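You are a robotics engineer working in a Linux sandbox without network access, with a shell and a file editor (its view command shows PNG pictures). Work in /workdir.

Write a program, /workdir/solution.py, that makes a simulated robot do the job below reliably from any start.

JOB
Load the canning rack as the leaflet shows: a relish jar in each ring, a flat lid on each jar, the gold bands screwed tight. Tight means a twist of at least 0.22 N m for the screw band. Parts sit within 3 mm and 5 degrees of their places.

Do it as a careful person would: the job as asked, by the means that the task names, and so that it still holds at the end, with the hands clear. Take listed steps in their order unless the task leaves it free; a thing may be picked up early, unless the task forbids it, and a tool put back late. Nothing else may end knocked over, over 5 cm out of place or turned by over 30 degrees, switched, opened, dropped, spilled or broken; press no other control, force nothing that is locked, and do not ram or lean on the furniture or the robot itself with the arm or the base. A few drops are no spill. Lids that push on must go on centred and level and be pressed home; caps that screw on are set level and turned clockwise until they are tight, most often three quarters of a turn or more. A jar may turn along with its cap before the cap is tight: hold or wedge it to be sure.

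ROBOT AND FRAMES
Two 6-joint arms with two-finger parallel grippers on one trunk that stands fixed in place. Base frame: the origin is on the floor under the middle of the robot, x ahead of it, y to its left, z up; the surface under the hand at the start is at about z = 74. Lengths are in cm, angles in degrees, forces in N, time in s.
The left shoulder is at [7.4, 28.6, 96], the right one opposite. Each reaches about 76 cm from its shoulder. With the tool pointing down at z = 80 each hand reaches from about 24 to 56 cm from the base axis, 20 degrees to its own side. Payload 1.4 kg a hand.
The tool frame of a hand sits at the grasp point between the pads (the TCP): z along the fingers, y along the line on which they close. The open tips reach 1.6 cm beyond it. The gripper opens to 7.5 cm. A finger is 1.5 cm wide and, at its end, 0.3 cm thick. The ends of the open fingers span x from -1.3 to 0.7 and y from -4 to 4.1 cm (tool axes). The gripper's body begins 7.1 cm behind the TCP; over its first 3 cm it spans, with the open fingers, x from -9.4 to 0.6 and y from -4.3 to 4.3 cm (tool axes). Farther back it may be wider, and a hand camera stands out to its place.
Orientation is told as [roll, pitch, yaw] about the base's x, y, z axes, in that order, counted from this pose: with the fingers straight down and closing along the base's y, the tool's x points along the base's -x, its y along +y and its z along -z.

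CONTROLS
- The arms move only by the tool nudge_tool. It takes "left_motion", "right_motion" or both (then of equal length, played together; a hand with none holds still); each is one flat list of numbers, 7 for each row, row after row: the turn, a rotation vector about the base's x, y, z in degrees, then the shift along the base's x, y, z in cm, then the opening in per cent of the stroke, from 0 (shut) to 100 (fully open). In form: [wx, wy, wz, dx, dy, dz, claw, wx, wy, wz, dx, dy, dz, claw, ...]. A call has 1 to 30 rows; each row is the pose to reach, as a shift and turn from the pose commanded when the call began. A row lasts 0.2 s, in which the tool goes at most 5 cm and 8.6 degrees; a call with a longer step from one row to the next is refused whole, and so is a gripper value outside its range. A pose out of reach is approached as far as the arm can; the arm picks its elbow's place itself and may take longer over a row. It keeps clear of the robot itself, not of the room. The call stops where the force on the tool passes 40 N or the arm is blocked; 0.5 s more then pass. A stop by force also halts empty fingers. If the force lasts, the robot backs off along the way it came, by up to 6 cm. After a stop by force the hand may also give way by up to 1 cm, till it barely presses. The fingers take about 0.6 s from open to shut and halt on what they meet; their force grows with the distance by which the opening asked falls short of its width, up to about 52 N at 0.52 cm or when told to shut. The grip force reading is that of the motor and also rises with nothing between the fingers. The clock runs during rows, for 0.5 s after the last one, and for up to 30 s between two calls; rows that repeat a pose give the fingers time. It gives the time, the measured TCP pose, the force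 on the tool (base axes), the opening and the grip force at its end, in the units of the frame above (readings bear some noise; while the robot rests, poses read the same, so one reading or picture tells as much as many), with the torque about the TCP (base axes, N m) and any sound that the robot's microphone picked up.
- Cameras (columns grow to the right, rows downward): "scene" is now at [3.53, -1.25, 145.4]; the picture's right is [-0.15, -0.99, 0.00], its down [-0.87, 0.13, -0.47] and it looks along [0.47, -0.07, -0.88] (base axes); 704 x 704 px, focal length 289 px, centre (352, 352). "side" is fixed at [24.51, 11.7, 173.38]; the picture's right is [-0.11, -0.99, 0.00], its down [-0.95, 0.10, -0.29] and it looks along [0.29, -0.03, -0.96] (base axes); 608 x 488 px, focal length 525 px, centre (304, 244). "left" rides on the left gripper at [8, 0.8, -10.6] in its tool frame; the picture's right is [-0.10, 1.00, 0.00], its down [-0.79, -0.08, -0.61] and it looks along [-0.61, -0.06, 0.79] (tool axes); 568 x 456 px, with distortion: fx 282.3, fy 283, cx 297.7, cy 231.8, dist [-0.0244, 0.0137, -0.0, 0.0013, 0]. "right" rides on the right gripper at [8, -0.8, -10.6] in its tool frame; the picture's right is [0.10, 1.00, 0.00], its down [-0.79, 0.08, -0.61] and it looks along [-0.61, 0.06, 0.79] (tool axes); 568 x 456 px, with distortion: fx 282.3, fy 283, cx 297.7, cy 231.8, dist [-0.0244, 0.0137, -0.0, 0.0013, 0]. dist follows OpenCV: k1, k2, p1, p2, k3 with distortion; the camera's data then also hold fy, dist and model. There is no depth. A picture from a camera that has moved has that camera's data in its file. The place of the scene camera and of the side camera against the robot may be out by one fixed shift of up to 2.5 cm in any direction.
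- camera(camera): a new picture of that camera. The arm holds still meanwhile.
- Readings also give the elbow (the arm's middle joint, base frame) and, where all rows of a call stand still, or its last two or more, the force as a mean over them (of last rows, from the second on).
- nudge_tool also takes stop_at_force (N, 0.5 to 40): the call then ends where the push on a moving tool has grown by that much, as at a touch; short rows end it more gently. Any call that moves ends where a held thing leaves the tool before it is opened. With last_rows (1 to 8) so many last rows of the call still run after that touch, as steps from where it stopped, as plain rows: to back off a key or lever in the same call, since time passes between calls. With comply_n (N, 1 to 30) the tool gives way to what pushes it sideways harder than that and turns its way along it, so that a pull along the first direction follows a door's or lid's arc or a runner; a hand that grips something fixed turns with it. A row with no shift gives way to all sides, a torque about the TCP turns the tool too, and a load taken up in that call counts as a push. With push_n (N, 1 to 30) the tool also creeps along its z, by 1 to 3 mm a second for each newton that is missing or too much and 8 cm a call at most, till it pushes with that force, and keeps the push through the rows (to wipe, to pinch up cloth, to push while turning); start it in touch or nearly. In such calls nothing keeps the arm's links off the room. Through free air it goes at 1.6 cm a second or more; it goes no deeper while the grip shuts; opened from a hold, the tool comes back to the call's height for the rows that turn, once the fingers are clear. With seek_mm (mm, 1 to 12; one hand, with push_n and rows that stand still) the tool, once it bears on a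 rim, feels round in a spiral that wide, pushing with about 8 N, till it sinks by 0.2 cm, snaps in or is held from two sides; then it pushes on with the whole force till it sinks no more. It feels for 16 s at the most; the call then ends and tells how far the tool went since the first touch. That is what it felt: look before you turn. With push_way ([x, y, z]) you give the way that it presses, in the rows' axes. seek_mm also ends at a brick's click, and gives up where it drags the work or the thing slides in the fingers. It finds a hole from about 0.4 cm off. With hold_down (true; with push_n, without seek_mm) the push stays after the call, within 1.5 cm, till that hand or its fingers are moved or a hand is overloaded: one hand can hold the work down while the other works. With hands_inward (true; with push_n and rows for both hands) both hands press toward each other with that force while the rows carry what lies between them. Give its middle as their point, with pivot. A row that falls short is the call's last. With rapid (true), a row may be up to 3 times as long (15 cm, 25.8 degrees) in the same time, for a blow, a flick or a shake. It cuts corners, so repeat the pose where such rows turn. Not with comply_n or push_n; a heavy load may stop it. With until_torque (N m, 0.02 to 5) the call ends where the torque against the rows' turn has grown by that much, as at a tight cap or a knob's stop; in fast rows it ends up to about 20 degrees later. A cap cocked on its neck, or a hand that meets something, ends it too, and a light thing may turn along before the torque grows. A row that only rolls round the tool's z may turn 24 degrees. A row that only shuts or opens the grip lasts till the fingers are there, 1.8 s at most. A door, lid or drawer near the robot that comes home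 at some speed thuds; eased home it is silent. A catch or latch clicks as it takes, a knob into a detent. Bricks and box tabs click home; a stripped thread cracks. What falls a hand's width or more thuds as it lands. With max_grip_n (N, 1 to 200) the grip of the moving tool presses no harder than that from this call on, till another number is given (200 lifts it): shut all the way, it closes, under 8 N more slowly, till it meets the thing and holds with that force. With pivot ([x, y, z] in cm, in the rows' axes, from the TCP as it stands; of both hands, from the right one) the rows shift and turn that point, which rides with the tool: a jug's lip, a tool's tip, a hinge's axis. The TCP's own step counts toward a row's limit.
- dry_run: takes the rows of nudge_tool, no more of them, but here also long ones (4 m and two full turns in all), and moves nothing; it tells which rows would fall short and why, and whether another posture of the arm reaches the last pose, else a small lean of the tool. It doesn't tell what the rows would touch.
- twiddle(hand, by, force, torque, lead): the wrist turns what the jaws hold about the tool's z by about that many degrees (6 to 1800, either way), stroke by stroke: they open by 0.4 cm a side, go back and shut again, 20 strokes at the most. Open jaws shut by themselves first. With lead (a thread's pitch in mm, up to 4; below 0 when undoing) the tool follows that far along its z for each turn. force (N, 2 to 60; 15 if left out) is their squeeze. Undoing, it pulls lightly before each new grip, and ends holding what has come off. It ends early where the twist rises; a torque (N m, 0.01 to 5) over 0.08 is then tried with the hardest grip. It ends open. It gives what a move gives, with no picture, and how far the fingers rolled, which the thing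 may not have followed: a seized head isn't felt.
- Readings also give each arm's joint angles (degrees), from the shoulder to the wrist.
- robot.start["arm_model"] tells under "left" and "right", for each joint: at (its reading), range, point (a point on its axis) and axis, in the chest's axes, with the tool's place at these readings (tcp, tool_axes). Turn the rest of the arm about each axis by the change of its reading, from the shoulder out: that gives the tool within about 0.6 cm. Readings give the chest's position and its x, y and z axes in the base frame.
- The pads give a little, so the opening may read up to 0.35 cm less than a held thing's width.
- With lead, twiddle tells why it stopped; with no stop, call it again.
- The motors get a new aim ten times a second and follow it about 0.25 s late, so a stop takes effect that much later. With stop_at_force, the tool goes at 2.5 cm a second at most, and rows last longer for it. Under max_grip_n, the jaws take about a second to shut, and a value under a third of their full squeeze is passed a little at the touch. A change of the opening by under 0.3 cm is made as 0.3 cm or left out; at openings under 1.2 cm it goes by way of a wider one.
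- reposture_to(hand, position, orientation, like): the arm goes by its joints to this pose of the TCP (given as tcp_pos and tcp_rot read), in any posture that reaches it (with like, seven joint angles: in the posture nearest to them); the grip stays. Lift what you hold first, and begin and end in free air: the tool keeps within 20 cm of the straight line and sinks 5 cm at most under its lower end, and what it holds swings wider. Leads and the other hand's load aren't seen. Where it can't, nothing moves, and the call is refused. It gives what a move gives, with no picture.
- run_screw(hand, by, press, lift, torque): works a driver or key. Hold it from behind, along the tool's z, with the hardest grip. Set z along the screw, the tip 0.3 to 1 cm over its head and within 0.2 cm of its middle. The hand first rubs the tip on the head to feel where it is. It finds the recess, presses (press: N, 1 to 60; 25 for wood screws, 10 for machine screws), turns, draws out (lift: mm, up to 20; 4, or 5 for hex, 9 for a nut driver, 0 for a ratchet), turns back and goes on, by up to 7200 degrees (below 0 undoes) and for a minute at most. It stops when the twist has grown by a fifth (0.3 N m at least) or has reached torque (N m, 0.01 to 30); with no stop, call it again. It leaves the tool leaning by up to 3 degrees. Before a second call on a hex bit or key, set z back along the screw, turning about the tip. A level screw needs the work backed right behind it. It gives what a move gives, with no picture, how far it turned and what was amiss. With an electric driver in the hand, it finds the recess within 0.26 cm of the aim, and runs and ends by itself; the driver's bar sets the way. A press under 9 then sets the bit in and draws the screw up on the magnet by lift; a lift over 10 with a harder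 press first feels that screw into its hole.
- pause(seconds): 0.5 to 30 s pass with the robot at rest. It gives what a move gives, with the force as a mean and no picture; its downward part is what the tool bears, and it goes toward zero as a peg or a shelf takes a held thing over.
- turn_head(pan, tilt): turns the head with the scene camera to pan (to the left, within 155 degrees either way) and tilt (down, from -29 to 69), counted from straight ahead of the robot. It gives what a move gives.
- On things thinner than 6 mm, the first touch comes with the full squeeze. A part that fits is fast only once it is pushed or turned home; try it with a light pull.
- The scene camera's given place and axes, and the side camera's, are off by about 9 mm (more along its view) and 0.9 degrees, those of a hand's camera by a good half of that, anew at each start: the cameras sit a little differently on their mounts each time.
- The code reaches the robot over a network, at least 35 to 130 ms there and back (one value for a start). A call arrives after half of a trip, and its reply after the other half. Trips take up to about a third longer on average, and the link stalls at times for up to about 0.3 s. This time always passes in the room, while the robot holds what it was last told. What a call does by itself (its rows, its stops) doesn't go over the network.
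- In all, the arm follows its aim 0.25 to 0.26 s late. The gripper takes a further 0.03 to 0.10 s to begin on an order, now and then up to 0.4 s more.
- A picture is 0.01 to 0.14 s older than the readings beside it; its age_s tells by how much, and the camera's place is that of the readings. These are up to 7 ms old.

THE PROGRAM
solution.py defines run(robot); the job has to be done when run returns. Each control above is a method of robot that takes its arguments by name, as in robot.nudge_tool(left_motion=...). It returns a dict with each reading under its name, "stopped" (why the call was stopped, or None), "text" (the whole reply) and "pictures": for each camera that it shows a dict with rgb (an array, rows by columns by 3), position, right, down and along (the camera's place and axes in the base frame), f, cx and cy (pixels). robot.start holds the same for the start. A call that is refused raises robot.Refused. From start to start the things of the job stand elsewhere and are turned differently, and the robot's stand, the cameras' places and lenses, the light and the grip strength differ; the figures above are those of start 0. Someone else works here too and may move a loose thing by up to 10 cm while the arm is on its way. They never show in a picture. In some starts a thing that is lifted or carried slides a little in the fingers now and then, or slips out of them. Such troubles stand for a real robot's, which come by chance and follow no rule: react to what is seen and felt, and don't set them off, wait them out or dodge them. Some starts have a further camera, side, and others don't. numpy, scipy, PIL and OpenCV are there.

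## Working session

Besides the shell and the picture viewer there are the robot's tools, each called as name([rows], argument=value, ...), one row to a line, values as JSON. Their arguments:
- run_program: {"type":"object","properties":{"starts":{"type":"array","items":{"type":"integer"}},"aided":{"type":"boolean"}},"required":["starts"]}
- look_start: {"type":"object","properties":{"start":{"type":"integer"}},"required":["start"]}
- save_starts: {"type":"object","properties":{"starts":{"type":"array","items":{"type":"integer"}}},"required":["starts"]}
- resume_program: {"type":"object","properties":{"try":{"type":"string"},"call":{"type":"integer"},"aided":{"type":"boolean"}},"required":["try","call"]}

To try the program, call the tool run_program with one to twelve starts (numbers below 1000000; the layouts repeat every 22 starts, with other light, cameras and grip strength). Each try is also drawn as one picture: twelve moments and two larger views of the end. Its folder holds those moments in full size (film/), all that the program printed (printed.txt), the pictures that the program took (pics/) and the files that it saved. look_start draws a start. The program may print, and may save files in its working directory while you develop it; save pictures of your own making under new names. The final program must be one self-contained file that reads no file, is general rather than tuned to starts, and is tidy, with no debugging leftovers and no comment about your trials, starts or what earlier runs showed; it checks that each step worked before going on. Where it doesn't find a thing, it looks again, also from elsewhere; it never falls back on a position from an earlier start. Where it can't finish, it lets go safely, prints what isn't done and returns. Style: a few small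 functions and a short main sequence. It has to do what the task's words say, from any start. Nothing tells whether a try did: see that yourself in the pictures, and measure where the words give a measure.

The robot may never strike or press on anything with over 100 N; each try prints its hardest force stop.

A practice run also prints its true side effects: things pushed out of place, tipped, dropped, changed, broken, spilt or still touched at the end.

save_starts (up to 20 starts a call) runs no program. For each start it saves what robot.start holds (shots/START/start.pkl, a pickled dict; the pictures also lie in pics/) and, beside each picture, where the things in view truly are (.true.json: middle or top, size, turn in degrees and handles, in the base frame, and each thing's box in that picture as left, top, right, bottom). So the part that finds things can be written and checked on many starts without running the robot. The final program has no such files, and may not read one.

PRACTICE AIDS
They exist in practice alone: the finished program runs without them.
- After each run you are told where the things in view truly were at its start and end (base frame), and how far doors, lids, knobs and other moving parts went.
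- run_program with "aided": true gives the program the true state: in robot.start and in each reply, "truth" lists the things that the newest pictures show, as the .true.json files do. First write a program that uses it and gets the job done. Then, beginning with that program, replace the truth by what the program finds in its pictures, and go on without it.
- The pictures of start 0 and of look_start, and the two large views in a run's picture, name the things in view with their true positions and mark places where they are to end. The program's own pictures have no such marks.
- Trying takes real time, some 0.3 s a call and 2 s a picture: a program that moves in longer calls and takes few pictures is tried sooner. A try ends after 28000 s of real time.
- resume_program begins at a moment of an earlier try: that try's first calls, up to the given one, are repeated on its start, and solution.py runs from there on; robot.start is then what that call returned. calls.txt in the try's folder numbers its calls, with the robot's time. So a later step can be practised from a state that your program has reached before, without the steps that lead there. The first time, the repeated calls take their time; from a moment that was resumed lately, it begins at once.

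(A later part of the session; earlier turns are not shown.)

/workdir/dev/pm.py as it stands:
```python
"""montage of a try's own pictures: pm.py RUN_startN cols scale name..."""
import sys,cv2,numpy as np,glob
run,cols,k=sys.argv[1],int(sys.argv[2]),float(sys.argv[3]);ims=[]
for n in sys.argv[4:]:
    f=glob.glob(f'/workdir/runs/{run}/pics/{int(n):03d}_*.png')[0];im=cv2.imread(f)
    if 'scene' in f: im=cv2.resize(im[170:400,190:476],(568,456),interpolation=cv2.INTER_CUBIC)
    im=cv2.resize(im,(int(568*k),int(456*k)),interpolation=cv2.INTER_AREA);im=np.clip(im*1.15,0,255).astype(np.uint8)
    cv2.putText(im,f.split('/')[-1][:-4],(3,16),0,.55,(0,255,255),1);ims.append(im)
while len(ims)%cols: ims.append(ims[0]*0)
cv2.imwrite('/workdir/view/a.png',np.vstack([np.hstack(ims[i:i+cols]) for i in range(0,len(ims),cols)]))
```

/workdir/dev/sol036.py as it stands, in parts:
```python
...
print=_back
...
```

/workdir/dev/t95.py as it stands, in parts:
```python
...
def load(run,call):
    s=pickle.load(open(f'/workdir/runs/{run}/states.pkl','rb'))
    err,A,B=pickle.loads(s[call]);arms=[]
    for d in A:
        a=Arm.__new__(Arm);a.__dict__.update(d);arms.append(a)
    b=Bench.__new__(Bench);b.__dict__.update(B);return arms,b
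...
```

```bash
cd /workdir; python3 dev/pm.py 058_start252 3 0.9 36 37 41 44 53 55 2>&1 | tail -3; ls runs/058_start252/pics/*.png | xargs -n1 basename | tr '\n' ' '; grep -n "ghosts" solution.py; grep -n "^def " solution.py | sed -n 60,200p
```

```text
000_left.png 000_right.png 000_scene.png 000_side.png 005_scene.png 008_left.png 010_left.png 013_left.png 015_left.png 018_left.png 022_right.png 024_right.png 027_right.png 029_right.png 032_right.png 036_scene.png 037_scene.png 041_left.png 044_left.png 053_left.png 055_scene.png 058_scene.png 062_scene.png 066_left.png 069_left.png 071_left.png 075_left.png 078_left.png 082_left.png 085_left.png 089_left.png 091_left.png 100_left.png 102_scene.png 104_scene.png 108_scene.png 112_left.png 114_left.png 116_left.png 120_left.png 123_left.png 127_left.png 130_left.png 134_left.png 136_left.png 144_left.png 146_scene.png 148_scene.png 151_scene.png 154_left.png 156_left.png 159_left.png 162_left.png 165_left.png 169_left.png 172_left.png 175_left.png 178_left.png 185_left.png 187_scene.png 189_scene.png 192_scene.png 195_left.png 197_left.png 199_left.png 203_left.png 206_left.png 209_left.png 212_left.png 216_left.png 218_left.png 225_left.png 227_scene.png 229_scene.png 232_scene.png 235_left.png 237_left.png 239_left.png 242_left.png 246_left.png 249_left.png 252_left.png 256_left.png 258_left.png 265_left.png 267_scene.png 269_scene.png 272_scene.png 275_left.png 277_left.png 279_left.png 282_left.png 285_left.png 289_left.png 292_left.png 295_left.png 297_left.png 305_left.png 307_scene.png 309_scene.png 312_scene.png 315_left.png 317_left.png 319_left.png 322_left.png 325_left.png 329_left.png 332_left.png 335_left.png 337_left.png 344_left.png 347_scene.png 349_scene.png 352_scene.png 355_left.png 357_left.png 359_left.png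 362_left.png 365_left.png 368_left.png 372_left.png 375_left.png 377_left.png 384_left.png 386_scene.png 388_scene.png 391_scene.png 394_left.png 396_left.png 398_left.png 401_left.png 404_left.png 407_left.png 410_left.png 414_left.png 416_left.png 423_left.png 425_scene.png 427_scene.png 430_scene.png 433_left.png 435_left.png 437_left.png 440_left.png 443_left.png 446_left.png 449_left.png 453_left.png 455_left.png 462_left.png 464_scene.png 466_scene.png 469_scene.png 472_left.png 474_left.png 476_left.png 479_left.png 482_left.png 485_left.png 488_left.png 492_left.png 494_left.png 501_left.png 503_scene.png 505_scene.png 508_scene.png 511_left.png 513_left.png 515_left.png 518_left.png 521_left.png 524_left.png 527_left.png 530_left.png 533_left.png 540_left.png 542_scene.png 544_scene.png 547_scene.png 550_left.png 552_left.png 554_left.png 557_left.png 560_left.png 563_left.png 566_left.png 569_left.png 571_left.png 579_left.png 581_scene.png 583_scene.png 586_scene.png 589_left.png 591_left.png 593_left.png 596_left.png 599_left.png 602_left.png 605_left.png 608_left.png 610_left.png 618_left.png 620_scene.png 622_scene.png 625_scene.png 628_left.png 630_left.png 632_left.png 635_left.png 638_left.png 641_left.png 644_left.png 647_left.png 649_left.png 656_left.png 659_scene.png 661_scene.png 664_scene.png 667_left.png 669_left.png 671_left.png 674_left.png 677_left.png 680_left.png 683_left.png 686_left.png 688_left.png 695_left.png 697_scene.png 699_scene.png 702_scene.png 705_left.png 707_left.png 709_left.png 712_left.png 715_left.png 718_left.png 721_left.png 724_left.png 726_left.png 733_left.png 735_scene.png 737_scene.png 740_scene.png 743_left.png 745_left.png 747_left.png 750_left.png 753_left.png 756_left.png 759_left.png 762_left.png 764_left.png 771_left.png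 773_scene.png 775_scene.png 778_scene.png 781_left.png 783_left.png 785_left.png 788_left.png 791_left.png 794_left.png 797_left.png 800_left.png 802_left.png 683:        self.pegs, self.fallen, self.ghosts, self.failures, self.seen = [], [], [], [], list(centre + circle(12) * 9)
916:        bench.ghosts += bench.loose[kind]
1144:        note_parts(head.look(), bench, FIELD[np.all([span(FIELD, ghost) > 3 for ghost in bench.ghosts + [FIELD[0]]], axis=0)])
1162:        bench.ghosts = []
1225:    bench.ghosts.append(foot)
1759:        if span(foot, bench.centre) < 17 and sum(span(foot, ghost) < 3.5 for ghost in bench.ghosts) > 1:
1760:            bench.ghosts = []
973:def way_to_tighten(arms, bench, ring):
985:def place_to_tighten(arms, bench, ring):
1000:def place_away(bench, foot):
1008:def route_to(bench, centre, yaw):
1018:def way_to_slide(arms, route):
1057:def park(arm, bench, aside=False):
1065:def nearest_arm(arms, bench, point=None):
1072:def look_down(arm, bench, point, heading, pitch=20, height=19):
1081:def learn_arms(arms, bench):
1104:def note_parts(view, bench, cells):
1127:def find_stray_jar(head, arms, bench):
1139:def survey(head, arms, bench, kind):
1166:def refit(view, kind, guess, radius, doubt=0.25):
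1173:def refit_level(view, kind, guess, radius):
1178:def seat_on_jar(view, kind, guess):
1186:def stand_off(plan, foot):
1191:def approach(plan, foot):
1198:def grasp(plan, foot):
1203:def shut(arm, grip):
1209:def let_go(arm, claw):
1215:def find_again(bench, kind, foot, plan):
1229:def pick_up(bench, kind, foot, plan):
1250:def lag(arm):
1254:def put_down(arm, bench, foot, heading):
1270:def set_down(arm, bench, taker=None):
1275:def stand_up(arms, bench, middle, heading, tilt):
1296:def find_fallen(arm, bench, near):
1305:def raise_if_fallen(arms, bench, near):
1318:def find_load(arm, view):
1327:def bring_over(arm, bench, ring, plan):
1345:def lower(arm, foot, gap):
1353:def line_up(arm, guess, gap):
1372:def seat_jar(arm, bench, ring, plan):
1381:def swing(arm, foot, grip, pitch, start, end, **options):
1387:def seat_lid(arm, bench, ring, plan):
1395:def centre_lid(bench, foot, plan):
1415:def feel_for_neck(arm, foot):
1425:def start_band(arm, bench, ring, plan):
1438:def seat_band(arm, bench, ring, plan):
1460:def load_next(head, arms, bench):
1490:def face_band(bench, plan, guess):
1500:def face_jar(bench, plan, guess):
1512:def twist_band(plan, foot):
1531:def tighten(bench, ring, hold, turn):
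1555:def view_rack(arm, bench):
1565:def slide_rack(arms, bench, centre, yaw):
1594:def tighten_next(arms, bench):
1613:def prepare(head, arms):
1626:def take_up(arms, bench, *plans):
1636:def shift_jar(arms, bench, top, shift):
1650:def centre_jars(arms, bench):
1668:def right_jar(arms, bench, ring, heading, tilt):
1685:def view_ring(arms, bench, ring):
1701:def read_ring(arms, bench, ring):
1713:def mend_ring(arms, bench, ring):
1728:def clear_hands(arms, bench):
1742:def recover(head, arms, bench):
1756:def make_room(arms, bench):
1764:def work(head, arms, bench):
1780:def run(robot):
```

View /workdir/view/a.png

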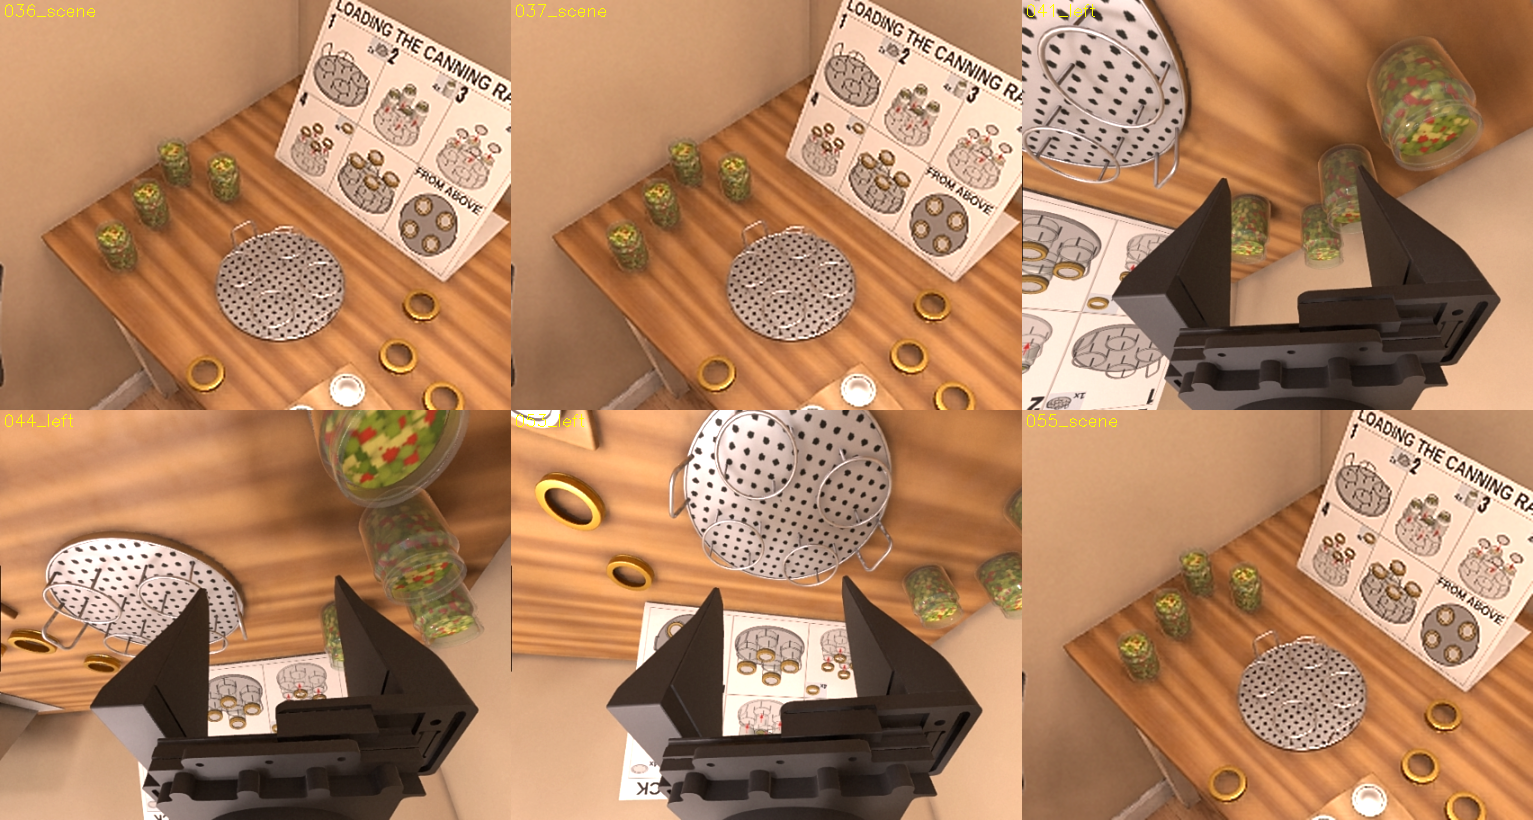

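View /workdir/runs/058_start252/film.png

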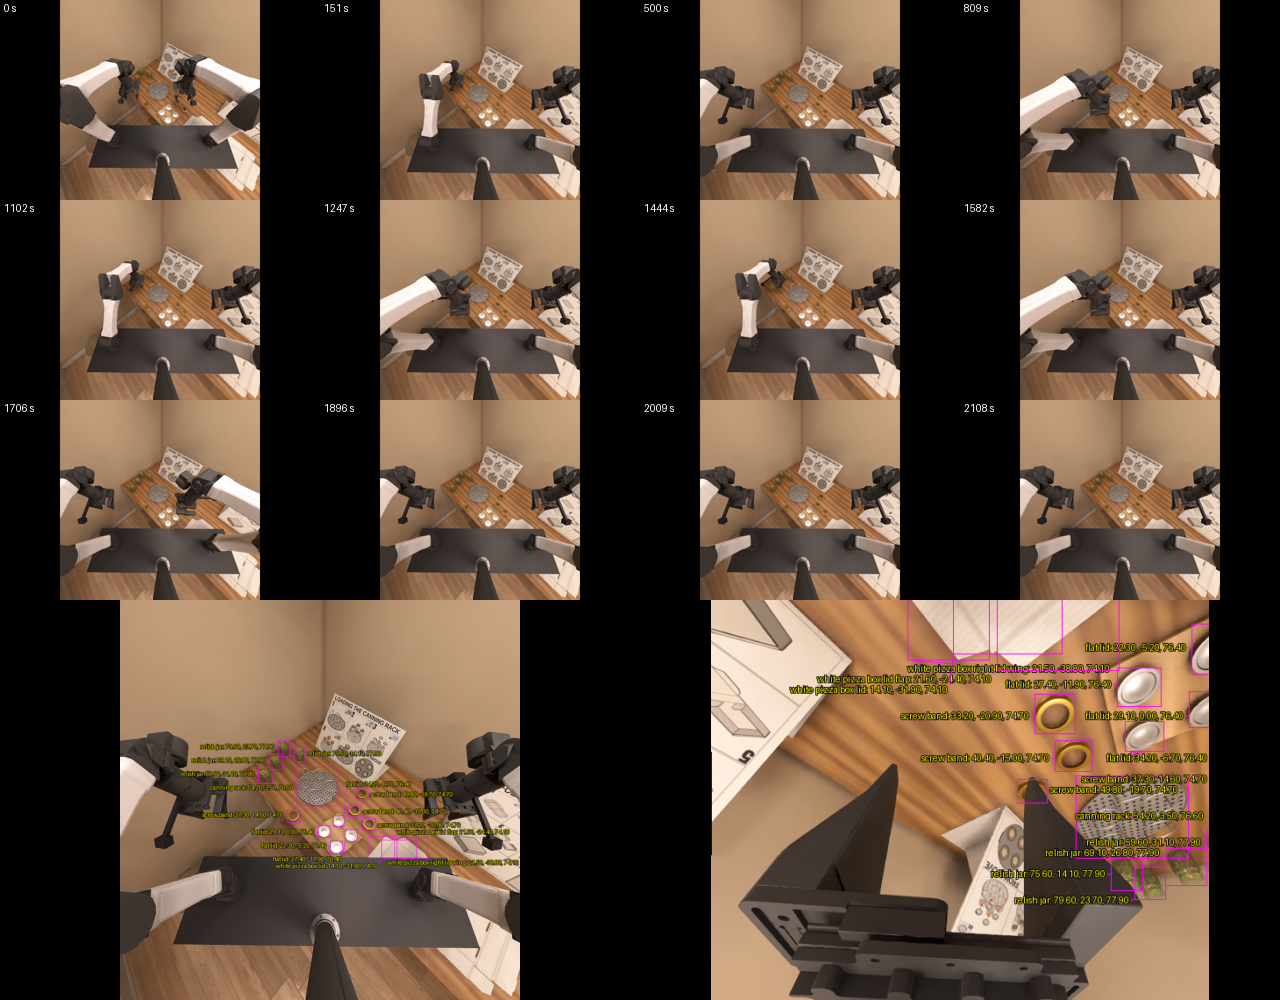

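```bash
cd /workdir; sed -n 1057,1182p solution.py; sed -n 1460,1489p solution.py; sed -n 1742,1794p solution.py
```

```text
def park(arm, bench, aside=False):
    point, axes = (PARK - [0, 19, 0], aim(-90 * arm.side, 10)) if aside else (PARK, aim(0, 10))
    if span(arm.goal[0], point * [1, arm.side, 1]) > 3:
        travel(arm, bench, point * [1, arm.side, 1], axes, rest=2)
        if np.linalg.norm(arm.pose[0] - arm.goal[0]) > 0.9:
            arm.begin()


def nearest_arm(arms, bench, point=None):
    """The arm that is nearer to a point, or to the rack, with the other one parked."""
    arm, other = sorted(arms, key=lambda arm: span(bench.centre if point is None else point, arm.shoulder))
    park(other, bench)
    return arm


def look_down(arm, bench, point, heading, pitch=20, height=19):
    """A picture of a point from a hand above it; from the side, if the point lies close to the robot's ledge."""
    heading = np.copysign(85, arm.bearing(point)) if point[0] < 29 and abs(heading) < 70 else heading
    axes = aim(heading, pitch)
    camera = point + spin(heading) @ [-height * np.tan(np.radians(pitch + 14)), 0, height]
    travel(arm, bench, bench.nearest_free(arm, camera - axes @ arm.mount, axes), axes, rest=3)
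    return arm.look()


def learn_arms(arms, bench):
    """Lets each hand view the rack from several sides and fits the arms to that; returns the rack's pose."""
    views = []
    for arm in arms:
        own, arm.sightings = [], []
        for swing, pitch, height in ((55, 15, 21), (0, 5, 25), (0, 35, 17), (-55, 15, 21), (-65, 45, 15)):
            own.append(look_down(arm, bench, bench.centre, arm.bearing(bench.centre) + swing * arm.side, pitch, height))
            seen = bench.sight(own[-1])
            if seen:
                arm.sightings.append((*own[-1].read, *seen))
                views.append((own[-1], seen))
        park(arm, bench)
        arm.find_mount(own)
    if min(len(arm.sightings) for arm in arms) < 3:
        raise Trouble("the hands do not see the rack")
    centre, yaw, misfits = calibrate(arms, bench.centre)
    if misfits.max() > 8:
        raise Trouble("the rack has moved")
    for view, seen in views:
        view.point, view.axes = centre + spin(yaw) @ seen[0], spin(yaw) @ seen[1]
    return centre, max((yaw, yaw + 90), key=lambda turn: sum(handle_marks(view, centre, turn) for view, _ in views))


def note_parts(view, bench, cells):
    """Brings the list of loose parts up to date from a picture; returns those that it shows."""
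    cells = cells[(span(cells, bench.centre) > 11) & (span(cells, bench.home[0]) < 65)] * [1, 1, 0]
    inside = map_coordinates(bench.table, (cells - CELLS[0, 0]).T[:2], order=0, cval=-20)
    for peg in bench.pegs:
        inside[span(cells, peg) < 13.5] = 0
    for ring in np.flatnonzero(bench.held):
        blank(view, bench.ring(ring), 3.5, 8.5)
    for foot in bench.fallen:
        blank(view, foot, 4.5, 6)
    found = {}
    for kind, beyond, level in (("band", 8, TABLE), ("jar", 16, TABLE), ("lid", 8, PEG)):
        if kind == "lid":
            blank(view, bench.centre, 11, 0)
            for foot in bench.loose["band"]:
                blank(view, foot, *SIZE["band"])
        found[kind] = spot(view, kind, cells[inside > -beyond] + UP * level, bench.wanted(kind))
        unseen = [foot for foot in bench.loose[kind] if all(span(foot, other) > 4.5 for other in found[kind])]
        bench.loose[kind] = (found[kind] + sorted(unseen, key=view.shows))[:bench.wanted(kind)]
    bench.map_room()
    return found


def find_stray_jar(head, arms, bench):
    """Looks from close by at relish that belongs to no known jar."""
    for arm in arms:
        park(arm, bench)
    view, cells = head.look(), CELLS[(bench.table > -5) & (span(CELLS, bench.centre) > 9)]
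    for foot in bench.loose["jar"] + bench.loose["band"] + bench.fallen + [*map(bench.ring, np.flatnonzero(bench.held))]:
        blank(view, foot, 3.5, 8.5)
    scores = presence(view, "jar", cells)
    if scores.max() > 0.2:
        raise_if_fallen(arms, bench, cells[np.argmax(scores)])


def survey(head, arms, bench, kind):
    """Looks for the loose parts from the head, then with a hand out of its view, then from the hands."""
    for aside in (None, *arms):
        for arm in arms:
            park(arm, bench, arm is aside)
        note_parts(head.look(), bench, FIELD[np.all([span(FIELD, ghost) > 3 for ghost in bench.ghosts + [FIELD[0]]], axis=0)])
        if len(bench.loose[kind]) == bench.wanted(kind):
            return
    points = sorted(CELLS[::15, ::15][bench.table[::15, ::15] > -3], key=lambda point: span(point, bench.centre))
    needed = bench.wanted(kind) if kind == "jar" else 1
    for point in bench.pegs[:kind == "lid"] + points[:14]:
        if len(bench.loose[kind]) < needed:
            arm = nearest_arm(arms, bench, point)
            try:
                note_parts(look_down(arm, bench, point, arm.bearing(point), 15, 24), bench, grid(point, 26, 0.3))
            except Trouble:
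                arm.hop()
    for ring in range(4):
        if len(bench.loose[kind]) < min(needed, bench.wanted(kind)) and bench.held[ring] == KINDS.index(kind):
            mend_ring(arms, bench, ring)
    if kind == "jar" and len(bench.loose[kind]) < bench.wanted(kind):
        find_stray_jar(head, arms, bench)
    if not bench.loose[kind]:
        bench.ghosts = []
        raise Trouble(f"no loose {kind} is to be seen")


def refit(view, kind, guess, radius, doubt=0.25):
    foot, score = fit(view, kind, guess, radius, doubt)
    if score < SHARP[kind]:
        raise Trouble(f"the {kind} is not where it should be")
    return foot


def refit_level(view, kind, guess, radius):
    """The same for a part whose height is known."""
    return np.r_[refit(view, kind, guess, radius, 0.04)[:2], guess[2]]


def seat_on_jar(view, kind, guess):
    """Where a lid or band belongs, judged by the body of its jar if that shows well enough."""
    foot, score = fit(view, "body", guess - UP * SEAT[kind], 0.8, 0.2)
    return foot + UP * SEAT[kind] if score > 0.33 else guess

def load_next(head, arms, bench):
    """Takes the next part to its place, or nearer if it is out of easy reach; a close look may call for a new plan."""
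    kind = KINDS[min(bench.held)]
    if bench.fallen and not bench.loose["jar"]:
        return raise_if_fallen(arms, bench, bench.fallen.pop())
    if not bench.loose[kind]:
        survey(head, arms, bench, kind)
    seats = {ring: ways_to_seat(arms, bench, kind, ring) for ring in range(4) if bench.held[ring] == min(bench.held)}
    for ring in seats:
        far = min(span(bench.ring(ring), arm.shoulder) for arm in arms) > 58
        if not seats[ring] or far and kind != "jar" and bench.slides < 2:
            return slide_rack(arms, bench, *place_to_tighten(arms, bench, ring))
    index, plan, ring = next_move(arms, bench, kind, seats)
    arm = plan.arm
    park(arms[arms[0] is arm], bench)
    foot = find_again(bench, kind, bench.loose[kind][index], plan)
    plan, seat = plan_for(arm, bench, kind, foot, ring)
    if not plan.arm:
        return
    pick_up(bench, kind, foot, plan)
    if seat is None:
        return set_down(arm, bench, min((way.arm for way in seats[ring].values()), key=lambda taker: taker is not arm))
    bench.focus = ring
    with attempt(bench, bench.ring(ring), seat):
        {"jar": seat_jar, "lid": seat_lid, "band": seat_band}[kind](arm, bench, ring, seat)
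    bench.held[ring], bench.focus = bench.held[ring] + 1, None


# ---------------------------------------------------------------- tightening

def recover(head, arms, bench):
    """After trouble: frees the hands and sees how things stand."""
    clear_hands(arms, bench)
    view_rack(nearest_arm(arms, bench), bench)
    if bench.focus is not None:
        mend_ring(arms, bench, bench.focus)
        bench.focus = None
    if min(bench.held) < 3:
        survey(head, arms, bench, KINDS[min(bench.held)])
    make_room(arms, bench)
    for foot in list(bench.loose["jar"]):
        raise_if_fallen(arms, bench, foot)


def make_room(arms, bench):
    """Slides the rack away from a part that lies against it and has been tried in vain twice."""
    for foot in sum(bench.loose.values(), []):
        if span(foot, bench.centre) < 17 and sum(span(foot, ghost) < 3.5 for ghost in bench.ghosts) > 1:
            bench.ghosts = []
            return slide_rack(arms, bench, place_away(bench, foot), bench.yaw)


def work(head, arms, bench):
    """Does what is left of the job."""
    for _ in range(40):
        centre, yaw = bench.home
        if min(bench.held) < 3:
            load_next(head, arms, bench)
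        elif min(bench.held) < 4:
            tighten_next(arms, bench)
        elif bench.slides < 4 and (span(centre, bench.centre) > 3.5 or abs(wrap(yaw - bench.yaw)) > 20):
            slide_rack(arms, bench, centre, yaw)
        else:
            centre_jars(arms, bench)
            return clear_hands(arms, bench)
    raise Trouble("the work makes no headway")


def run(robot):
    head, arms, bench = Head(robot), [Arm(robot, name) for name in SIDE], None
    for _ in range(20):
        try:
            if bench:
                recover(head, arms, bench)
            bench = bench or prepare(head, arms)
            return work(head, arms, bench)
        except (Trouble, robot.Refused) as trouble:
            print(trouble)
    if bench:
        with contextlib.suppress(Trouble, robot.Refused):
            clear_hands(arms, bench)
    for ring, stage in enumerate(bench.held if bench else [0] * 4):
        print(f"not done in ring {ring + 1}:", ", ".join((*KINDS, "tightening", "last check")[stage:]))
```

```bash
cd /workdir; python3 dev/pm.py 058_start252 4 0.68 58 62 66 69 71 75 78 82 85 89 91 100 2>&1 | tail -3; for n in 036_scene 041_left 044_left 066_left 069_left 071_left 075_left 078_left 082_left 085_left 089_left 091_left; do python3 -c "
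import json;d=json.load(open('runs/058_start252/pics/$n.json'));print('$n',{k:d[k] for k in d if k in('position','along')})"; done; ls dev; grep -n "^def find_\|^def detect\|^class \|^def fit" solution.py
```

```text
036_scene {'position': [3.96, 0.01, 145.69], 'along': [0.5009, 0.0006, -0.8655]}
041_left {'position': [47.13, 23.46, 92.83], 'along': [0.8387, -0.1192, -0.5314]}
044_left {'position': [52.38, 32.79, 92.47], 'along': [0.4478, -0.7206, -0.5295]}
066_left {'position': [40.99, 11.2, 97.51], 'along': [0.6457, -0.4584, -0.6107]}
069_left {'position': [34.84, 8.13, 97.52], 'along': [0.57, -0.5499, -0.6105]}
071_left {'position': [44.13, 18.82, 97.42], 'along': [0.7378, -0.2872, -0.6108]}
075_left {'position': [45.87, 24.26, 93.63], 'along': [0.6958, -0.2449, -0.6751]}
078_left {'position': [45.03, 24.78, 93.28], 'along': [0.7309, -0.1144, -0.6728]}
082_left {'position': [44.61, 31.34, 93.6], 'along': [0.7389, -0.067, -0.6705]}
085_left {'position': [44.66, 24.99, 93.55], 'along': [0.7251, -0.1447, -0.6732]}
089_left {'position': [47.21, 23.54, 92.26], 'along': [0.8333, -0.1221, -0.5391]}
091_left {'position': [50.98, 32.89, 92.41], 'along': [0.4471, -0.7201, -0.5306]}
build.sh
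cal.pkl
cal.py
cams1.pkl
carve.py
ctx.sh
data.py
dbg.py
ds.py
e1.py
e10.py
e11.py
e12.py
e2.py
e3.py
e4.py
e5.py
e6.py
e7.py
e8.py
e9.py
ed.py
exp1.py
exp2.py
gt.py
kin0.py
lay.py
lib0.py
lint.py
m1.txt
m2.txt
mock.py
mont.py
old_core.py
ov.py
plan_view.py
plot.py
pm.py
resume.py
show.py
sights.pkl
sim.py
sol036.py
src039
src042
src044
src046
src049
src050
src052
src057
src058
sum.sh
t1.py
t10.py
t100.py
t101.py
t102.py
t103.py
t104.py
t105.py
t106.py
t107.py
t108.py
t109.py
t11.py
t110.py
t111.py
t112.py
t113.py
t12.py
t13.py
t14.py
t15.py
t16.py
t17.py
t18.py
t19.py
t2.py
t20.py
t21.py
t22.py
t23.py
t24.py
t25.py
t26.py
t27.py
t28.py
t29.py
t3.py
t30.py
t31.py
t32.py
t33.py
t34.py
t35.py
t36.py
t37.py
t38.py
t39.py
t4.py
t40.py
t41.py
t42.py
t43.py
t44.py
t45.py
t46.py
t47.py
t48.py
t49.py
t5.py
t50.py
t51.py
t52.py
t53.py
t54.py
t55.py
t56.py
t57.py
t58.py
t6.py
t60.py
t61.py
t62.py
t63.py
t64.py
t65.py
t66.py
t67.py
t68.py
t69.py
t7.py
t70.py
t71.py
t72.py
t73.py
t74.py
t75.py
t76.py
t77.py
t78.py
t79.py
t8.py
t80.py
t81.py
t82.py
t83.py
t84.py
t85.py
t86.py
t9.py
t90.py
t91.py
t92.py
t93.py
t94.py
t95.py
t96.py
t97.py
t98.py
t99.py
vis0.py
x1.py
x2.py
x3.py
x4.py
x5.py
x6.py
x7.py
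x_dry.py
x_stretch.py
103:class View:
266:def fit(view, kind, guess, radius, doubt=0.3):
277:def fit_lid(view, guess):
283:def fit_tipped(view, kind, near, radius, heading, tilt):
295:def fit_fallen(view, near):
418:def fit_camera(view, points, pixels):
468:class Trouble(Exception):
490:class Arm:
676:class Bench:
1037:class Head:
1127:def find_stray_jar(head, arms, bench):
1215:def find_again(bench, kind, foot, plan):
1296:def find_fallen(arm, bench, near):
1318:def find_load(arm, view):
```

View /workdir/view/a.png

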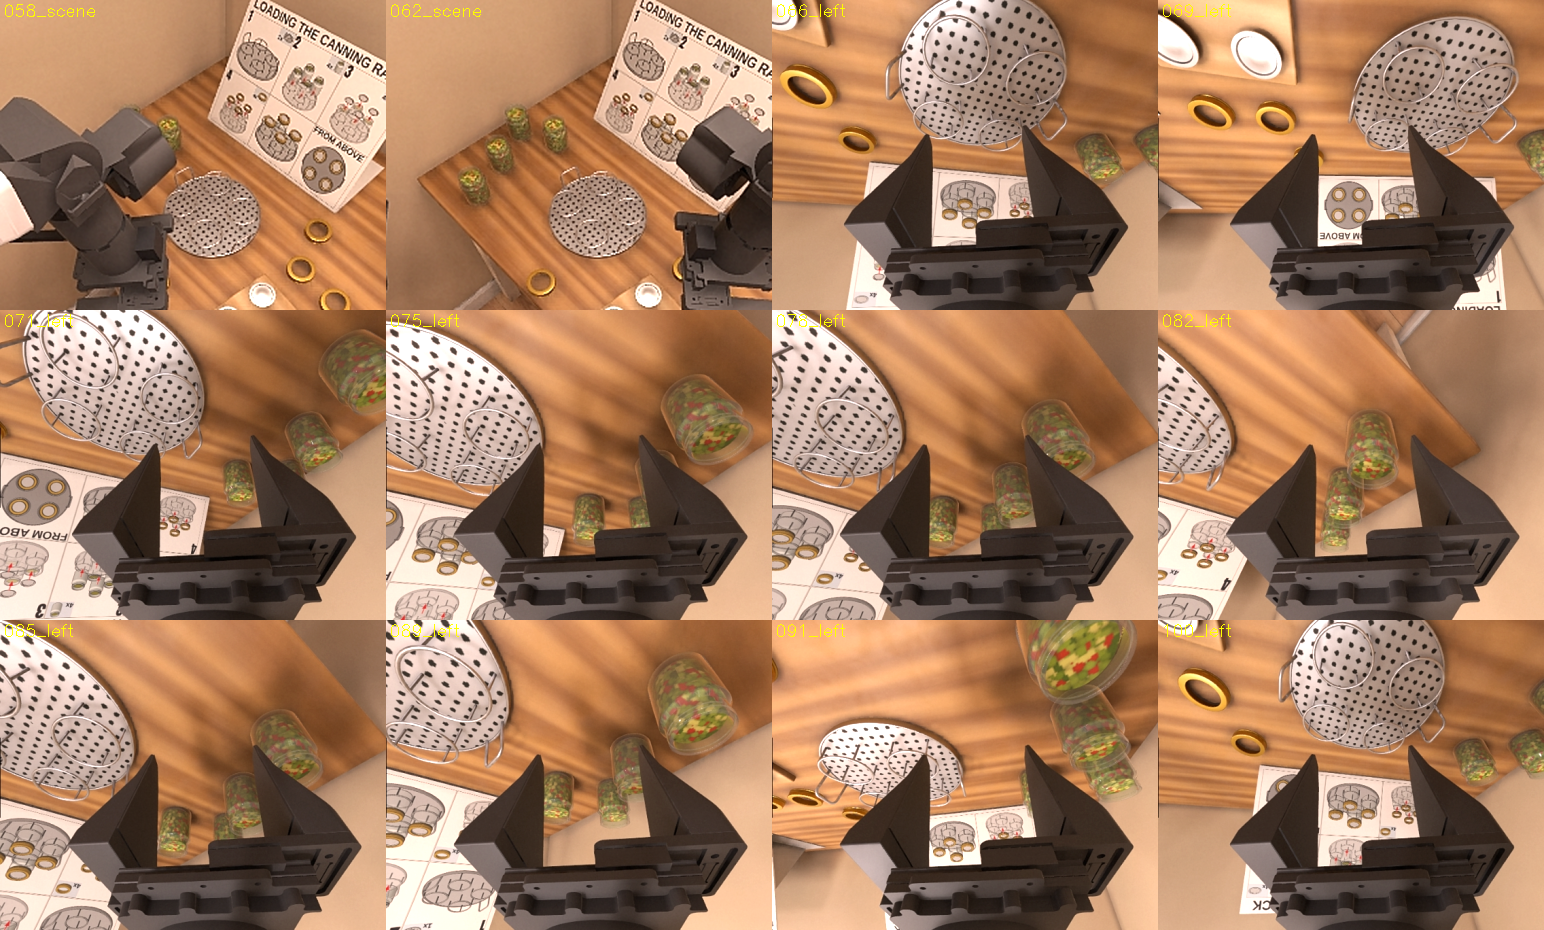

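```bash
cd /workdir; sed -n 895,972p solution.py; sed -n 1229,1249p solution.py; grep -n "^def spot" -A32 solution.py; grep -n "^def hidden" -A8 solution.py; grep -n "^def raise_if_fallen" -A12 solution.py; grep -h "not where it was" -c runs/05[2-8]_start*/printed.txt | sort | uniq -c
```

```text
def cheapest(plans):
    return min(plans, key=lambda plan: plan.cost, default=Plan(np.inf, *[None] * 4))


def easiest_pair(picks, seats):
    """The cost, pick and seating of the easiest way that keeps one grip for both."""
    pairs = [(picks[key].cost + seats[key].cost, picks[key], seats[key]) for key in picks if key in seats]
    return min(pairs, key=lambda pair: pair[0], default=(np.inf, cheapest(picks.values()), None))


def next_move(arms, bench, kind, seats):
    """A loose part, how to pick it up and the ring it is for, hardest ring first."""
    picks = [ways_to_hold(arms, bench, foot, GRIPS[kind]) for foot in bench.loose[kind]]
    for ring in sorted(seats, key=lambda ring: -cheapest(seats[ring].values()).cost):
        pairs = [easiest_pair(plans, seats[ring]) for plans in picks]
        index = np.argmin([pair[0] for pair in pairs])
        if pairs[index][2]:
            return index, pairs[index][1], ring
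    index = np.argmin([cheapest(plans.values()).cost for plans in picks])
    if not picks[index]:
        bench.ghosts += bench.loose[kind]
        raise Trouble(f"no hand can get at a {kind}")
    return index, cheapest(picks[index].values()), ring


def plan_for(arm, bench, kind, foot, ring):
    """How this arm picks a part up, if it can, and seats it; no seating if the part has to be brought nearer first."""
    return easiest_pair(ways_to_hold([arm], bench, foot, GRIPS[kind]), ways_to_seat([arm], bench, kind, ring))[1:]


def clear_spots(bench, radius):
    spots, posts = CELLS[::2, ::2][bench.firm[::2, ::2] > 6], bench.posts()
    return spots[(span(spots[:, None], posts[:, :3]) - posts[:, 2]).min(1) > radius]


def best_spot(ways, kind):
    cost, spot, heading = min(ways, key=lambda way: way[0], default=(np.inf, None, None))
    if np.isinf(cost):
        raise Trouble(f"no free place for the {kind}")
    return spot, heading


def free_spot(bench, kind, pick, taker):
    """A clear place, and a heading, to set down what the hand holds, within easy reach of the arm that takes it next."""
    spots, ways = clear_spots(bench, SIZE[kind][0] + 1.5), []
    aways = abs(span(spots, pick.arm.shoulder) - 52) + 0.3 * span(spots, pick.arm.goal[0])
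    aways += 2 * np.maximum(span(spots, taker.shoulder) - 56, 0)
    for spot, away in zip(spots[np.argsort(aways)[:150]], np.sort(aways)):
        headings = pick.arm.bearing(spot) + SWINGS[5:-5]
        costs = efforts(pick.arm, bench, spot, pick.grip, headings, pick.pitch)
        ways.append((costs.min() + 0.3 * away, spot, headings[np.argmin(costs)]))
    return best_spot(ways, kind)


def spot_to_lay(bench, foot, pick, flip):
    """The same for a fallen jar, whose mouth points so far from the hand's heading, so that it can be stood up there."""
    arm, ways = pick.arm, []
    for spot in clear_spots(bench, 5.5):
        if span(spot, arm.shoulder) < 48:
            headings = arm.bearing(spot) + SWINGS
            costs = efforts(arm, bench, spot, LYING, headings, pick.pitch)
            for miss in (-10, 10):
                costs += efforts(arm, bench, spot, LYING, headings + flip + miss, RAISING_PITCHES[1] - 90)
            ways.append((costs.min() + 0.05 * span(spot, foot), spot, headings[np.argmin(costs)]))
    return best_spot(ways, "fallen jar")


def way_to_raise(arms, bench, foot, heading, tilt):
    """How to pick up a fallen jar; also where to lay it anew, unless it can be stood up at once."""
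    headings = heading + np.add.outer([0, 180], [0, 10, -10, 20, -20]).ravel()
    raising = ways_to_lift(arms, bench, foot, headings[:3], RAISING_PITCHES - tilt)
    plan = cheapest((raising or ways_to_lift(arms, bench, foot, headings, PITCHES)).values())
    if not plan.arm:
        raise Trouble("no hand can get at the fallen jar")
    return plan, None if raising else spot_to_lay(bench, foot, plan, 180 * (abs(plan.heading - heading) > 90))


def pick_up(bench, kind, foot, plan):
    arm = plan.arm
    with attempt(bench, foot, plan):
        travel(arm, bench, *stand_off(plan, foot), rest=2)
        arm.settle(0.25)
        view = arm.look()
        foot = foot if hidden(view.point, foot) else refit(view, kind, foot, 1.5)
        approach(plan, foot)
        if np.linalg.norm(arm.pose[0] - arm.goal[0]) > 0.55:
            raise Trouble(f"the {arm.name} hand does not get round the {kind}")
        shut(arm, plan.grip)
    bench.seen.append(foot)
    bench.loose[kind] = [other for other in bench.loose[kind] if span(other, foot) > 2.5]
    arm.load = kind, (foot - arm.pose[0]) @ arm.pose[1] * [1, 0, 1], plan
    point, axes = arm.goal
    if kind == "lid" and foot[2] > PEG - 0.6:
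        bench.pegs.append(foot)
    point = point + UP * 1.5 - axes[:, 2] * [1, 1, 0] * (kind == "jar")
    arm.follow([(point, axes), (np.maximum(point, [LEDGE[0] + 6, -np.inf, 0]), axes)], speed=5)


327:def spot(view, kind, centres, count):
328-    """Up to count places where a kind shows, clearest first; each is then blanked."""
329-    found, centres, judge = [], centres[view.shows(centres)], likeness if kind == "lid" else presence
330-    while len(found) < count and len(centres):
331-        scores = np.concatenate([judge(view, kind, some) for some in np.array_split(centres, len(centres) // 4000 + 1)])
332-        if scores.max() < LEAST[kind]:
333-            break
334-        best = centres[np.argmax(scores)]
335-        foot, score = (best, 1) if kind == "rack" else fit_lid(view, best) if kind == "lid" else fit(view, kind, best, 0.8, 0.03)
336-        if score > 0.18:
337-            found.append(foot)
338-        blank(view, best, SIZE[kind][0], min(SIZE[kind][1], 6))
339-        centres = centres[(scores > LEAST[kind] / 2) & (span(centres, best) > 4.5)]
340-    return found
341-
342-
343-def read_table(view, centre):
344-    """Cells of the table that show wood, paper, and paper that stands up; the rack at centre tells what white is."""
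345-    red, _, blue = np.log(cv2.GaussianBlur(view.rgb, (0, 0), 1) + 8).transpose(2, 0, 1)
346-    warmth = view.sample(red - blue, CELLS) - np.percentile(view.sample(red - blue, grid(centre, 9, 0.5)), 30)
347-    away = span(CELLS, centre)
348-    brown = warmth > 0.78 * np.nanpercentile(warmth[abs(away - 15) < 2], 70)
349-    white = (warmth < 0.23) & (view.sample(red, CELLS) > np.percentile(red, 90) - 0.8)
350-    white &= (away > 13) & (CELLS[..., 0] > LEDGE[0] + 4)
351-    wood, paper, standing = np.zeros((3, *away.shape), np.uint8)
352-    for mask, least in ((brown, 100), (white, 300)):
353-        solid = cv2.morphologyEx(mask.astype(np.uint8), cv2.MORPH_OPEN, np.ones((3, 3)))
354-        for contour in cv2.findContours(solid, cv2.RETR_EXTERNAL, cv2.CHAIN_APPROX_NONE)[0]:
355-            if cv2.contourArea(contour) > least:
356-                upright = mask is white and CELLS[contour[:, 0, 1], 0, 0].max() > 85
357-                cv2.fillPoly(standing if upright else paper if mask is white else wood, [contour], 1)
358-                if upright:
359-                    cv2.fillConvexPoly(standing, cv2.convexHull(contour), 1)
--
950:def spot_to_lay(bench, foot, pick, flip):
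951-    """The same for a fallen jar, whose mouth points so far from the hand's heading, so that it can be stood up there."""
952-    arm, ways = pick.arm, []
953-    for spot in clear_spots(bench, 5.5):
954-        if span(spot, arm.shoulder) < 48:
955-            headings = arm.bearing(spot) + SWINGS
956-            costs = efforts(arm, bench, spot, LYING, headings, pick.pitch)
957-            for miss in (-10, 10):
958-                costs += efforts(arm, bench, spot, LYING, headings + flip + miss, RAISING_PITCHES[1] - 90)
959-            ways.append((costs.min() + 0.05 * span(spot, foot), spot, headings[np.argmin(costs)]))
960-    return best_spot(ways, "fallen jar")
961-
962-
963-def way_to_raise(arms, bench, foot, heading, tilt):
964-    """How to pick up a fallen jar; also where to lay it anew, unless it can be stood up at once."""
965-    headings = heading + np.add.outer([0, 180], [0, 10, -10, 20, -20]).ravel()
966-    raising = ways_to_lift(arms, bench, foot, headings[:3], RAISING_PITCHES - tilt)
967-    plan = cheapest((raising or ways_to_lift(arms, bench, foot, headings, PITCHES)).values())
968-    if not plan.arm:
969-        raise Trouble("no hand can get at the fallen jar")
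970-    return plan, None if raising else spot_to_lay(bench, foot, plan, 180 * (abs(plan.heading - heading) > 90))
971-
972-
973-def way_to_tighten(arms, bench, ring):
974-    """How one hand can hold a jar while the other, facing it, turns the band: a plan for each."""
975-    foot, ways = bench.ring(ring), []
976-    for (holder, turner), (low, high) in itertools.product((arms, arms[::-1]), FACING_PITCHES):
977-        headings = -90 * holder.side + np.arange(-72, 73, 6)
978-        costs = efforts(holder, bench, foot, HOLD, headings, low) + np.max(
979-            [efforts(turner, bench, foot + UP * SEAT["band"], TURN, headings + 180 + turn, high) for turn in (6, -6)], 0)
980-        best = np.argmin(costs)
981-        ways.append((Plan(costs[best], holder, HOLD, low, headings[best]), Plan(0, turner, TURN, high, headings[best] + 180)))
982-    return min(ways, key=lambda way: way[0].cost)
810:def hidden(camera, foot):
811-    """Whether the robot's ledge hides a part from a camera."""
812-    share = (LEDGE[0] - camera[..., 0]) / np.maximum(foot[0] - 2.5 - camera[..., 0], 0.1)
813-    return (share > 0) & (camera[..., 2] + share * (foot[2] - camera[..., 2]) < LEDGE[1])
814-
815-
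816-def efforts(arm, bench, foot, grip, headings, pitch, drop=0, doubt=0):
817-    """For each heading, how awkward it is to hold a part there, or so much farther out; infinite where the hand cannot."""
818-    axes = aim(headings, pitch)
1305:def raise_if_fallen(arms, bench, near):
1306-    """Looks at a jar from close by, and goes on at it till it stands."""
1307-    for _ in range(4):
1308-        arm = nearest_arm(arms, bench, near)
1309-        arm.jaws(100)
1310-        fallen = find_fallen(arm, bench, near)
1311-        if not fallen:
1312-            return
1313-        bench.loose["jar"] = [foot for foot in bench.loose["jar"] if span(foot, fallen[0]) > 5]
1314-        stand_up(arms, bench, *fallen)
1315-        near = bench.loose["jar"][-1]
1316-
1317-
     49 0
      1 1
      1 19
      1 20
      1 5
```

```bash
cd /workdir; grep -c "not where it was" runs/05[2-8]_start*/printed.txt | grep -v ":0"; sed -n 790,894p solution.py; sed -n 1613,1625p solution.py; cat dev/dbg.py | head -40; ls src
```

```text
runs/052_start234/printed.txt:5
runs/057_start245/printed.txt:19
runs/058_start224/printed.txt:1
runs/058_start252/printed.txt:20
LYING = Grip((-0.2, 0, 1.15), 2.95, 100, 200, 5.82)
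LID = Grip((0.25, 0, 1.25), 0.15, 84, 16, 5.05)
RIM = Grip((0.1, 0, 1.0), 0.1, 100, 5, 5.25)
BAND = Grip((0.2, 0, 1.1), 0.8, 94, 36, 5.7)
HOLD = Grip((-0.38, 0, 1.58), 4.55, 94, 200, 5.82)
TURN = Grip((-0.38, 0, 1.75), 1.1, 92, 200, 5.7)
HANDLE = Grip((-0.6, 0, -0.2), 4.3, 45, 200, 0.3)
GRIPS = {"jar": (BODY, NECK, PINCH), "lid": (LID,), "band": (BAND,)}
SEAT = {"jar": 0, "lid": 7.65, "band": 6.7}
PITCHES = np.array([0, 4, 8, 14, 20, 25, 30, 35, 40, 45, 49, 53, 58, 63, 68, 72, 75])
SWINGS = np.arange(-100, 101, 10)
FACING_PITCHES = ((63, 50), (61, 53), (65, 48))
RAISING_PITCHES = np.array([49, 53, 58])
STAND_OFF = 4.5


def hand_at(foot, grip, axes):
    return foot + UP * grip.height - axes @ grip.pad


def hidden(camera, foot):
    """Whether the robot's ledge hides a part from a camera."""
    share = (LEDGE[0] - camera[..., 0]) / np.maximum(foot[0] - 2.5 - camera[..., 0], 0.1)
    return (share > 0) & (camera[..., 2] + share * (foot[2] - camera[..., 2]) < LEDGE[1])


def efforts(arm, bench, foot, grip, headings, pitch, drop=0, doubt=0):
    """For each heading, how awkward it is to hold a part there, or so much farther out; infinite where the hand cannot."""
    axes = aim(headings, pitch)
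    points = hand_at(foot, grip, axes)
    before = points - axes[..., 2] * STAND_OFF
    spare = np.min([arm.reaches(stop, axes, grip.claw) for stop in (points, before, points + UP * drop)], axis=0)
    gap = np.zeros(len(points))
    if spare.max() > 0:
        gaps = [bench.clearance(stop[spare > 0], axes[spare > 0], grip.claw, foot) for stop in (points, before)]
        gap[spare > 0] = np.minimum(*gaps)
    cost = 0.012 * abs(wrap(headings - arm.bearing(foot))) + 0.05 * abs(pitch - 20) + 2 * hidden(before + axes @ arm.mount, foot)
    cost += 5 * np.maximum(1.5 - gap, 0) + 0.7 * np.maximum(2.5 - spare, 0) + 15 * np.maximum(doubt - spare, 0) ** 2
    return np.where(gap > 0.3, cost, np.inf)


@contextlib.contextmanager
def attempt(bench, foot, plan):
    """Notes a plan as having failed at foot, unless the block runs to its end."""
    bench.failures.append((foot, plan))
    yield
    bench.failures.pop()


def setbacks(arm, bench, foot, headings, pitch):
    """For each heading, the added cost of being like a plan that has failed there."""
    return sum(3 * (abs(plan.pitch - pitch) < 6) + 3 * (abs(wrap(headings - plan.heading)) < 25)
               for place, plan in bench.failures if plan.arm is arm and span(place, foot) < 2)


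def ways_to_hold(arms, bench, foot, grips):
    """The easiest heading for each arm, grip and pitch that can hold a part at foot."""
    plans, foot = {}, np.maximum(foot, [LEDGE[0] + 1, -np.inf, 0])
    for arm, grip, pitch in itertools.product(arms, grips, PITCHES):
        headings = arm.bearing(foot) + SWINGS
        costs = efforts(arm, bench, foot, grip, headings, pitch, doubt=0.9) + setbacks(arm, bench, foot, headings, pitch)
        if np.isfinite(costs.min()):
            plans[arm, grip, pitch] = Plan(costs.min() + 4 * grips.index(grip) ** 2, arm, grip, pitch, headings[np.argmin(costs)])
    return plans


def ways_to_lift(arms, bench, foot, headings, pitches):
    """For each arm and pitch, the easiest of these headings to hold a fallen jar across its body."""
    plans = {}
    for arm, pitch in itertools.product(arms, pitches):
        costs = efforts(arm, bench, foot, LYING, headings, pitch) + abs(wrap(headings - headings[0], 180)) / 5
        if np.isfinite(costs.min()):
            plans[arm, pitch] = Plan(costs.min(), arm, LYING, pitch, headings[np.argmin(costs)])
    return plans


def stroke(arm, bench, foot, pitch):
    """The headings, clockwise, of the longest stroke by which this arm can turn about the top of a jar."""
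    headings = arm.bearing(foot) + np.arange(90, -91, -5)
    axes = aim(headings, pitch)
    easy = np.isfinite(efforts(arm, bench, foot, BAND, headings, pitch))
    easy &= arm.reaches(hand_at(foot, BAND, axes), axes) > 1.8
    runs = [[heading for heading, _ in run] for good, run in
            itertools.groupby(zip(headings, easy), lambda pair: pair[1]) if good]
    return max(runs, key=len, default=[])


def hover(kind, pitch):
    """How high a part is held over its place for the camera to see both."""
    return 5 if kind == "jar" else np.interp(pitch, [0, 20, 35], [11, 7, 5])


def ways_to_seat(arms, bench, kind, ring):
    """For each arm and pitch, how to bring a part to a ring; lids and bands come at the start of a stroke."""
    foot, grip, plans = bench.ring(ring) + UP * SEAT[kind], GRIPS[kind][0], {}
    for arm, pitch in itertools.product(arms, PITCHES[PITCHES <= 45]):
        headings = arm.bearing(foot) + SWINGS if kind == "jar" else np.array(stroke(arm, bench, foot, pitch))
        if len(headings) > 6:
            costs = efforts(arm, bench, foot, grip, headings, pitch, hover(kind, pitch))
            costs += setbacks(arm, bench, foot, headings, pitch)
            costs += 0 if kind == "jar" else 500 / (headings - headings[-1] + 1)
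            if np.isfinite(costs.min()):
                plans[arm, grip, pitch] = Plan(costs.min(), arm, grip, pitch, headings[np.argmin(costs)])
    return plans

def prepare(head, arms):
    """Clears the view, finds the rack and learns the errors of the arms and the head."""
    for arm in arms:
        arm.move(PARK * [1, arm.side, 1], aim(0, 10), speed=18)
    centre, yaw = learn_arms(arms, Bench(*head.find_rack()))
    view, seen = head.find_rack()
    if span(centre, seen) > 7:
        raise Trouble("the rack has moved")
    head.error = centre - seen
    view.point += head.error
    return Bench(view, centre, yaw)




import pickle, traceback, sys, time
np.set_printoptions(precision=2,suppress=True,linewidth=200)
_f=open('out.txt','w');LOG=[];TRUTH=[];CLOCK=[0,0];KNOWN={};STATE={}
NAMES={'jar':'relish jar','lid':'flat lid','band':'screw band','rack':'canning rack'}
def log(*a): _print(f'{CLOCK[1]}',*a,file=_f,flush=True)
_print=print
class Spy:
    def __init__(s,robot): s.r=robot;s.start=robot.start;s.Refused=robot.Refused
    def __getattr__(s,n):
        def call(**k):
            r=getattr(s.r,n)(**k);CLOCK[1]+=1
            if 'time_s' in r: CLOCK[0]=r['time_s']
            if 'truth' in r and r['truth']: TRUTH[:]=r['truth']
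            extra=[l for l in r['text'].split('\n') if l and not l.startswith(('left_','right_','time_s','chest','head','stops so far')) and 'joints allow' not in l and not('leant on' in l and STATE.update(leant=STATE.get('leant',0)+1)or STATE.get('leant',0)>4 and 'leant on' in l)]
            if n=='nudge_tool' and (r['stopped'] or extra): log('   !!',r['stopped'],*extra)
            return r
        return call
def keep(view,tag,**kw):
    d={k:v for k,v in view.__dict__.items() if k not in('marks','rgb','logs','edges')};d['rgb']=cv2.imencode('.png',view.rgb.astype(np.uint8))[1].tobytes()
    view.index=len(LOG);LOG.append(dict(tag=tag,view=d,truth=list(TRUTH),call=CLOCK[1],fits=[],**kw))
def dump():
    if sys.exc_info()[0]: traceback.print_exc(file=_f)
    pickle.dump(LOG,open('log.pkl','wb'));pickle.dump(STATE.get('lags'),open('lags.pkl','wb'))
def true_of(kind,p,T=None):
    T=[t for t in (TRUTH if T is None else T) if t['name']==NAMES[kind]]
    if not T: return None
    t=dict(min(T,key=lambda t:np.linalg.norm(np.array(t['centre'])-UP*SIZE[kind][1]/2-p)));t['foot']=np.array(t['centre'])-UP*({'jar':3.9,'lid':.15,'band':.7,'rack':1.8}[kind]);return t
def ps(p): return f'{p.arm.name[0]}{"N" if p.grip is NECK else ""} p{p.pitch} h{p.heading:.0f} c{p.cost:.1f}' if p else None
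def stack(ring):
    b=STATE['bench'];r=true_of('rack',UP);o=''
    if not r: return 'no rack'
    y=b.yaw+wrap(r['yaw']-b.yaw,90);c=r['foot']+spin(y+90*ring)@RING;base=c
    for k in KINDS:
        t=true_of(k,c+UP*SEAT[k])
        if t and span(t['foot'],c)<4: o+=f" {k} {t['foot']-base*[1,1,0]-UP*(PLATE+SEAT[k])} y{t['yaw']:.0f} t{t['tilt']}";base=t['foot'] if k=='jar' else base
    return o+f" rack {r['foot'][:2]} {r['yaw']:.0f}"
def hook(name,before=None,after=None,cls=None):
    f=getattr(cls,name) if cls else globals()[name]
a_core.py
b_vision.py
c_rack.py
d_arm.py
e_bench.py
f_plan.py
g_skills.py
```

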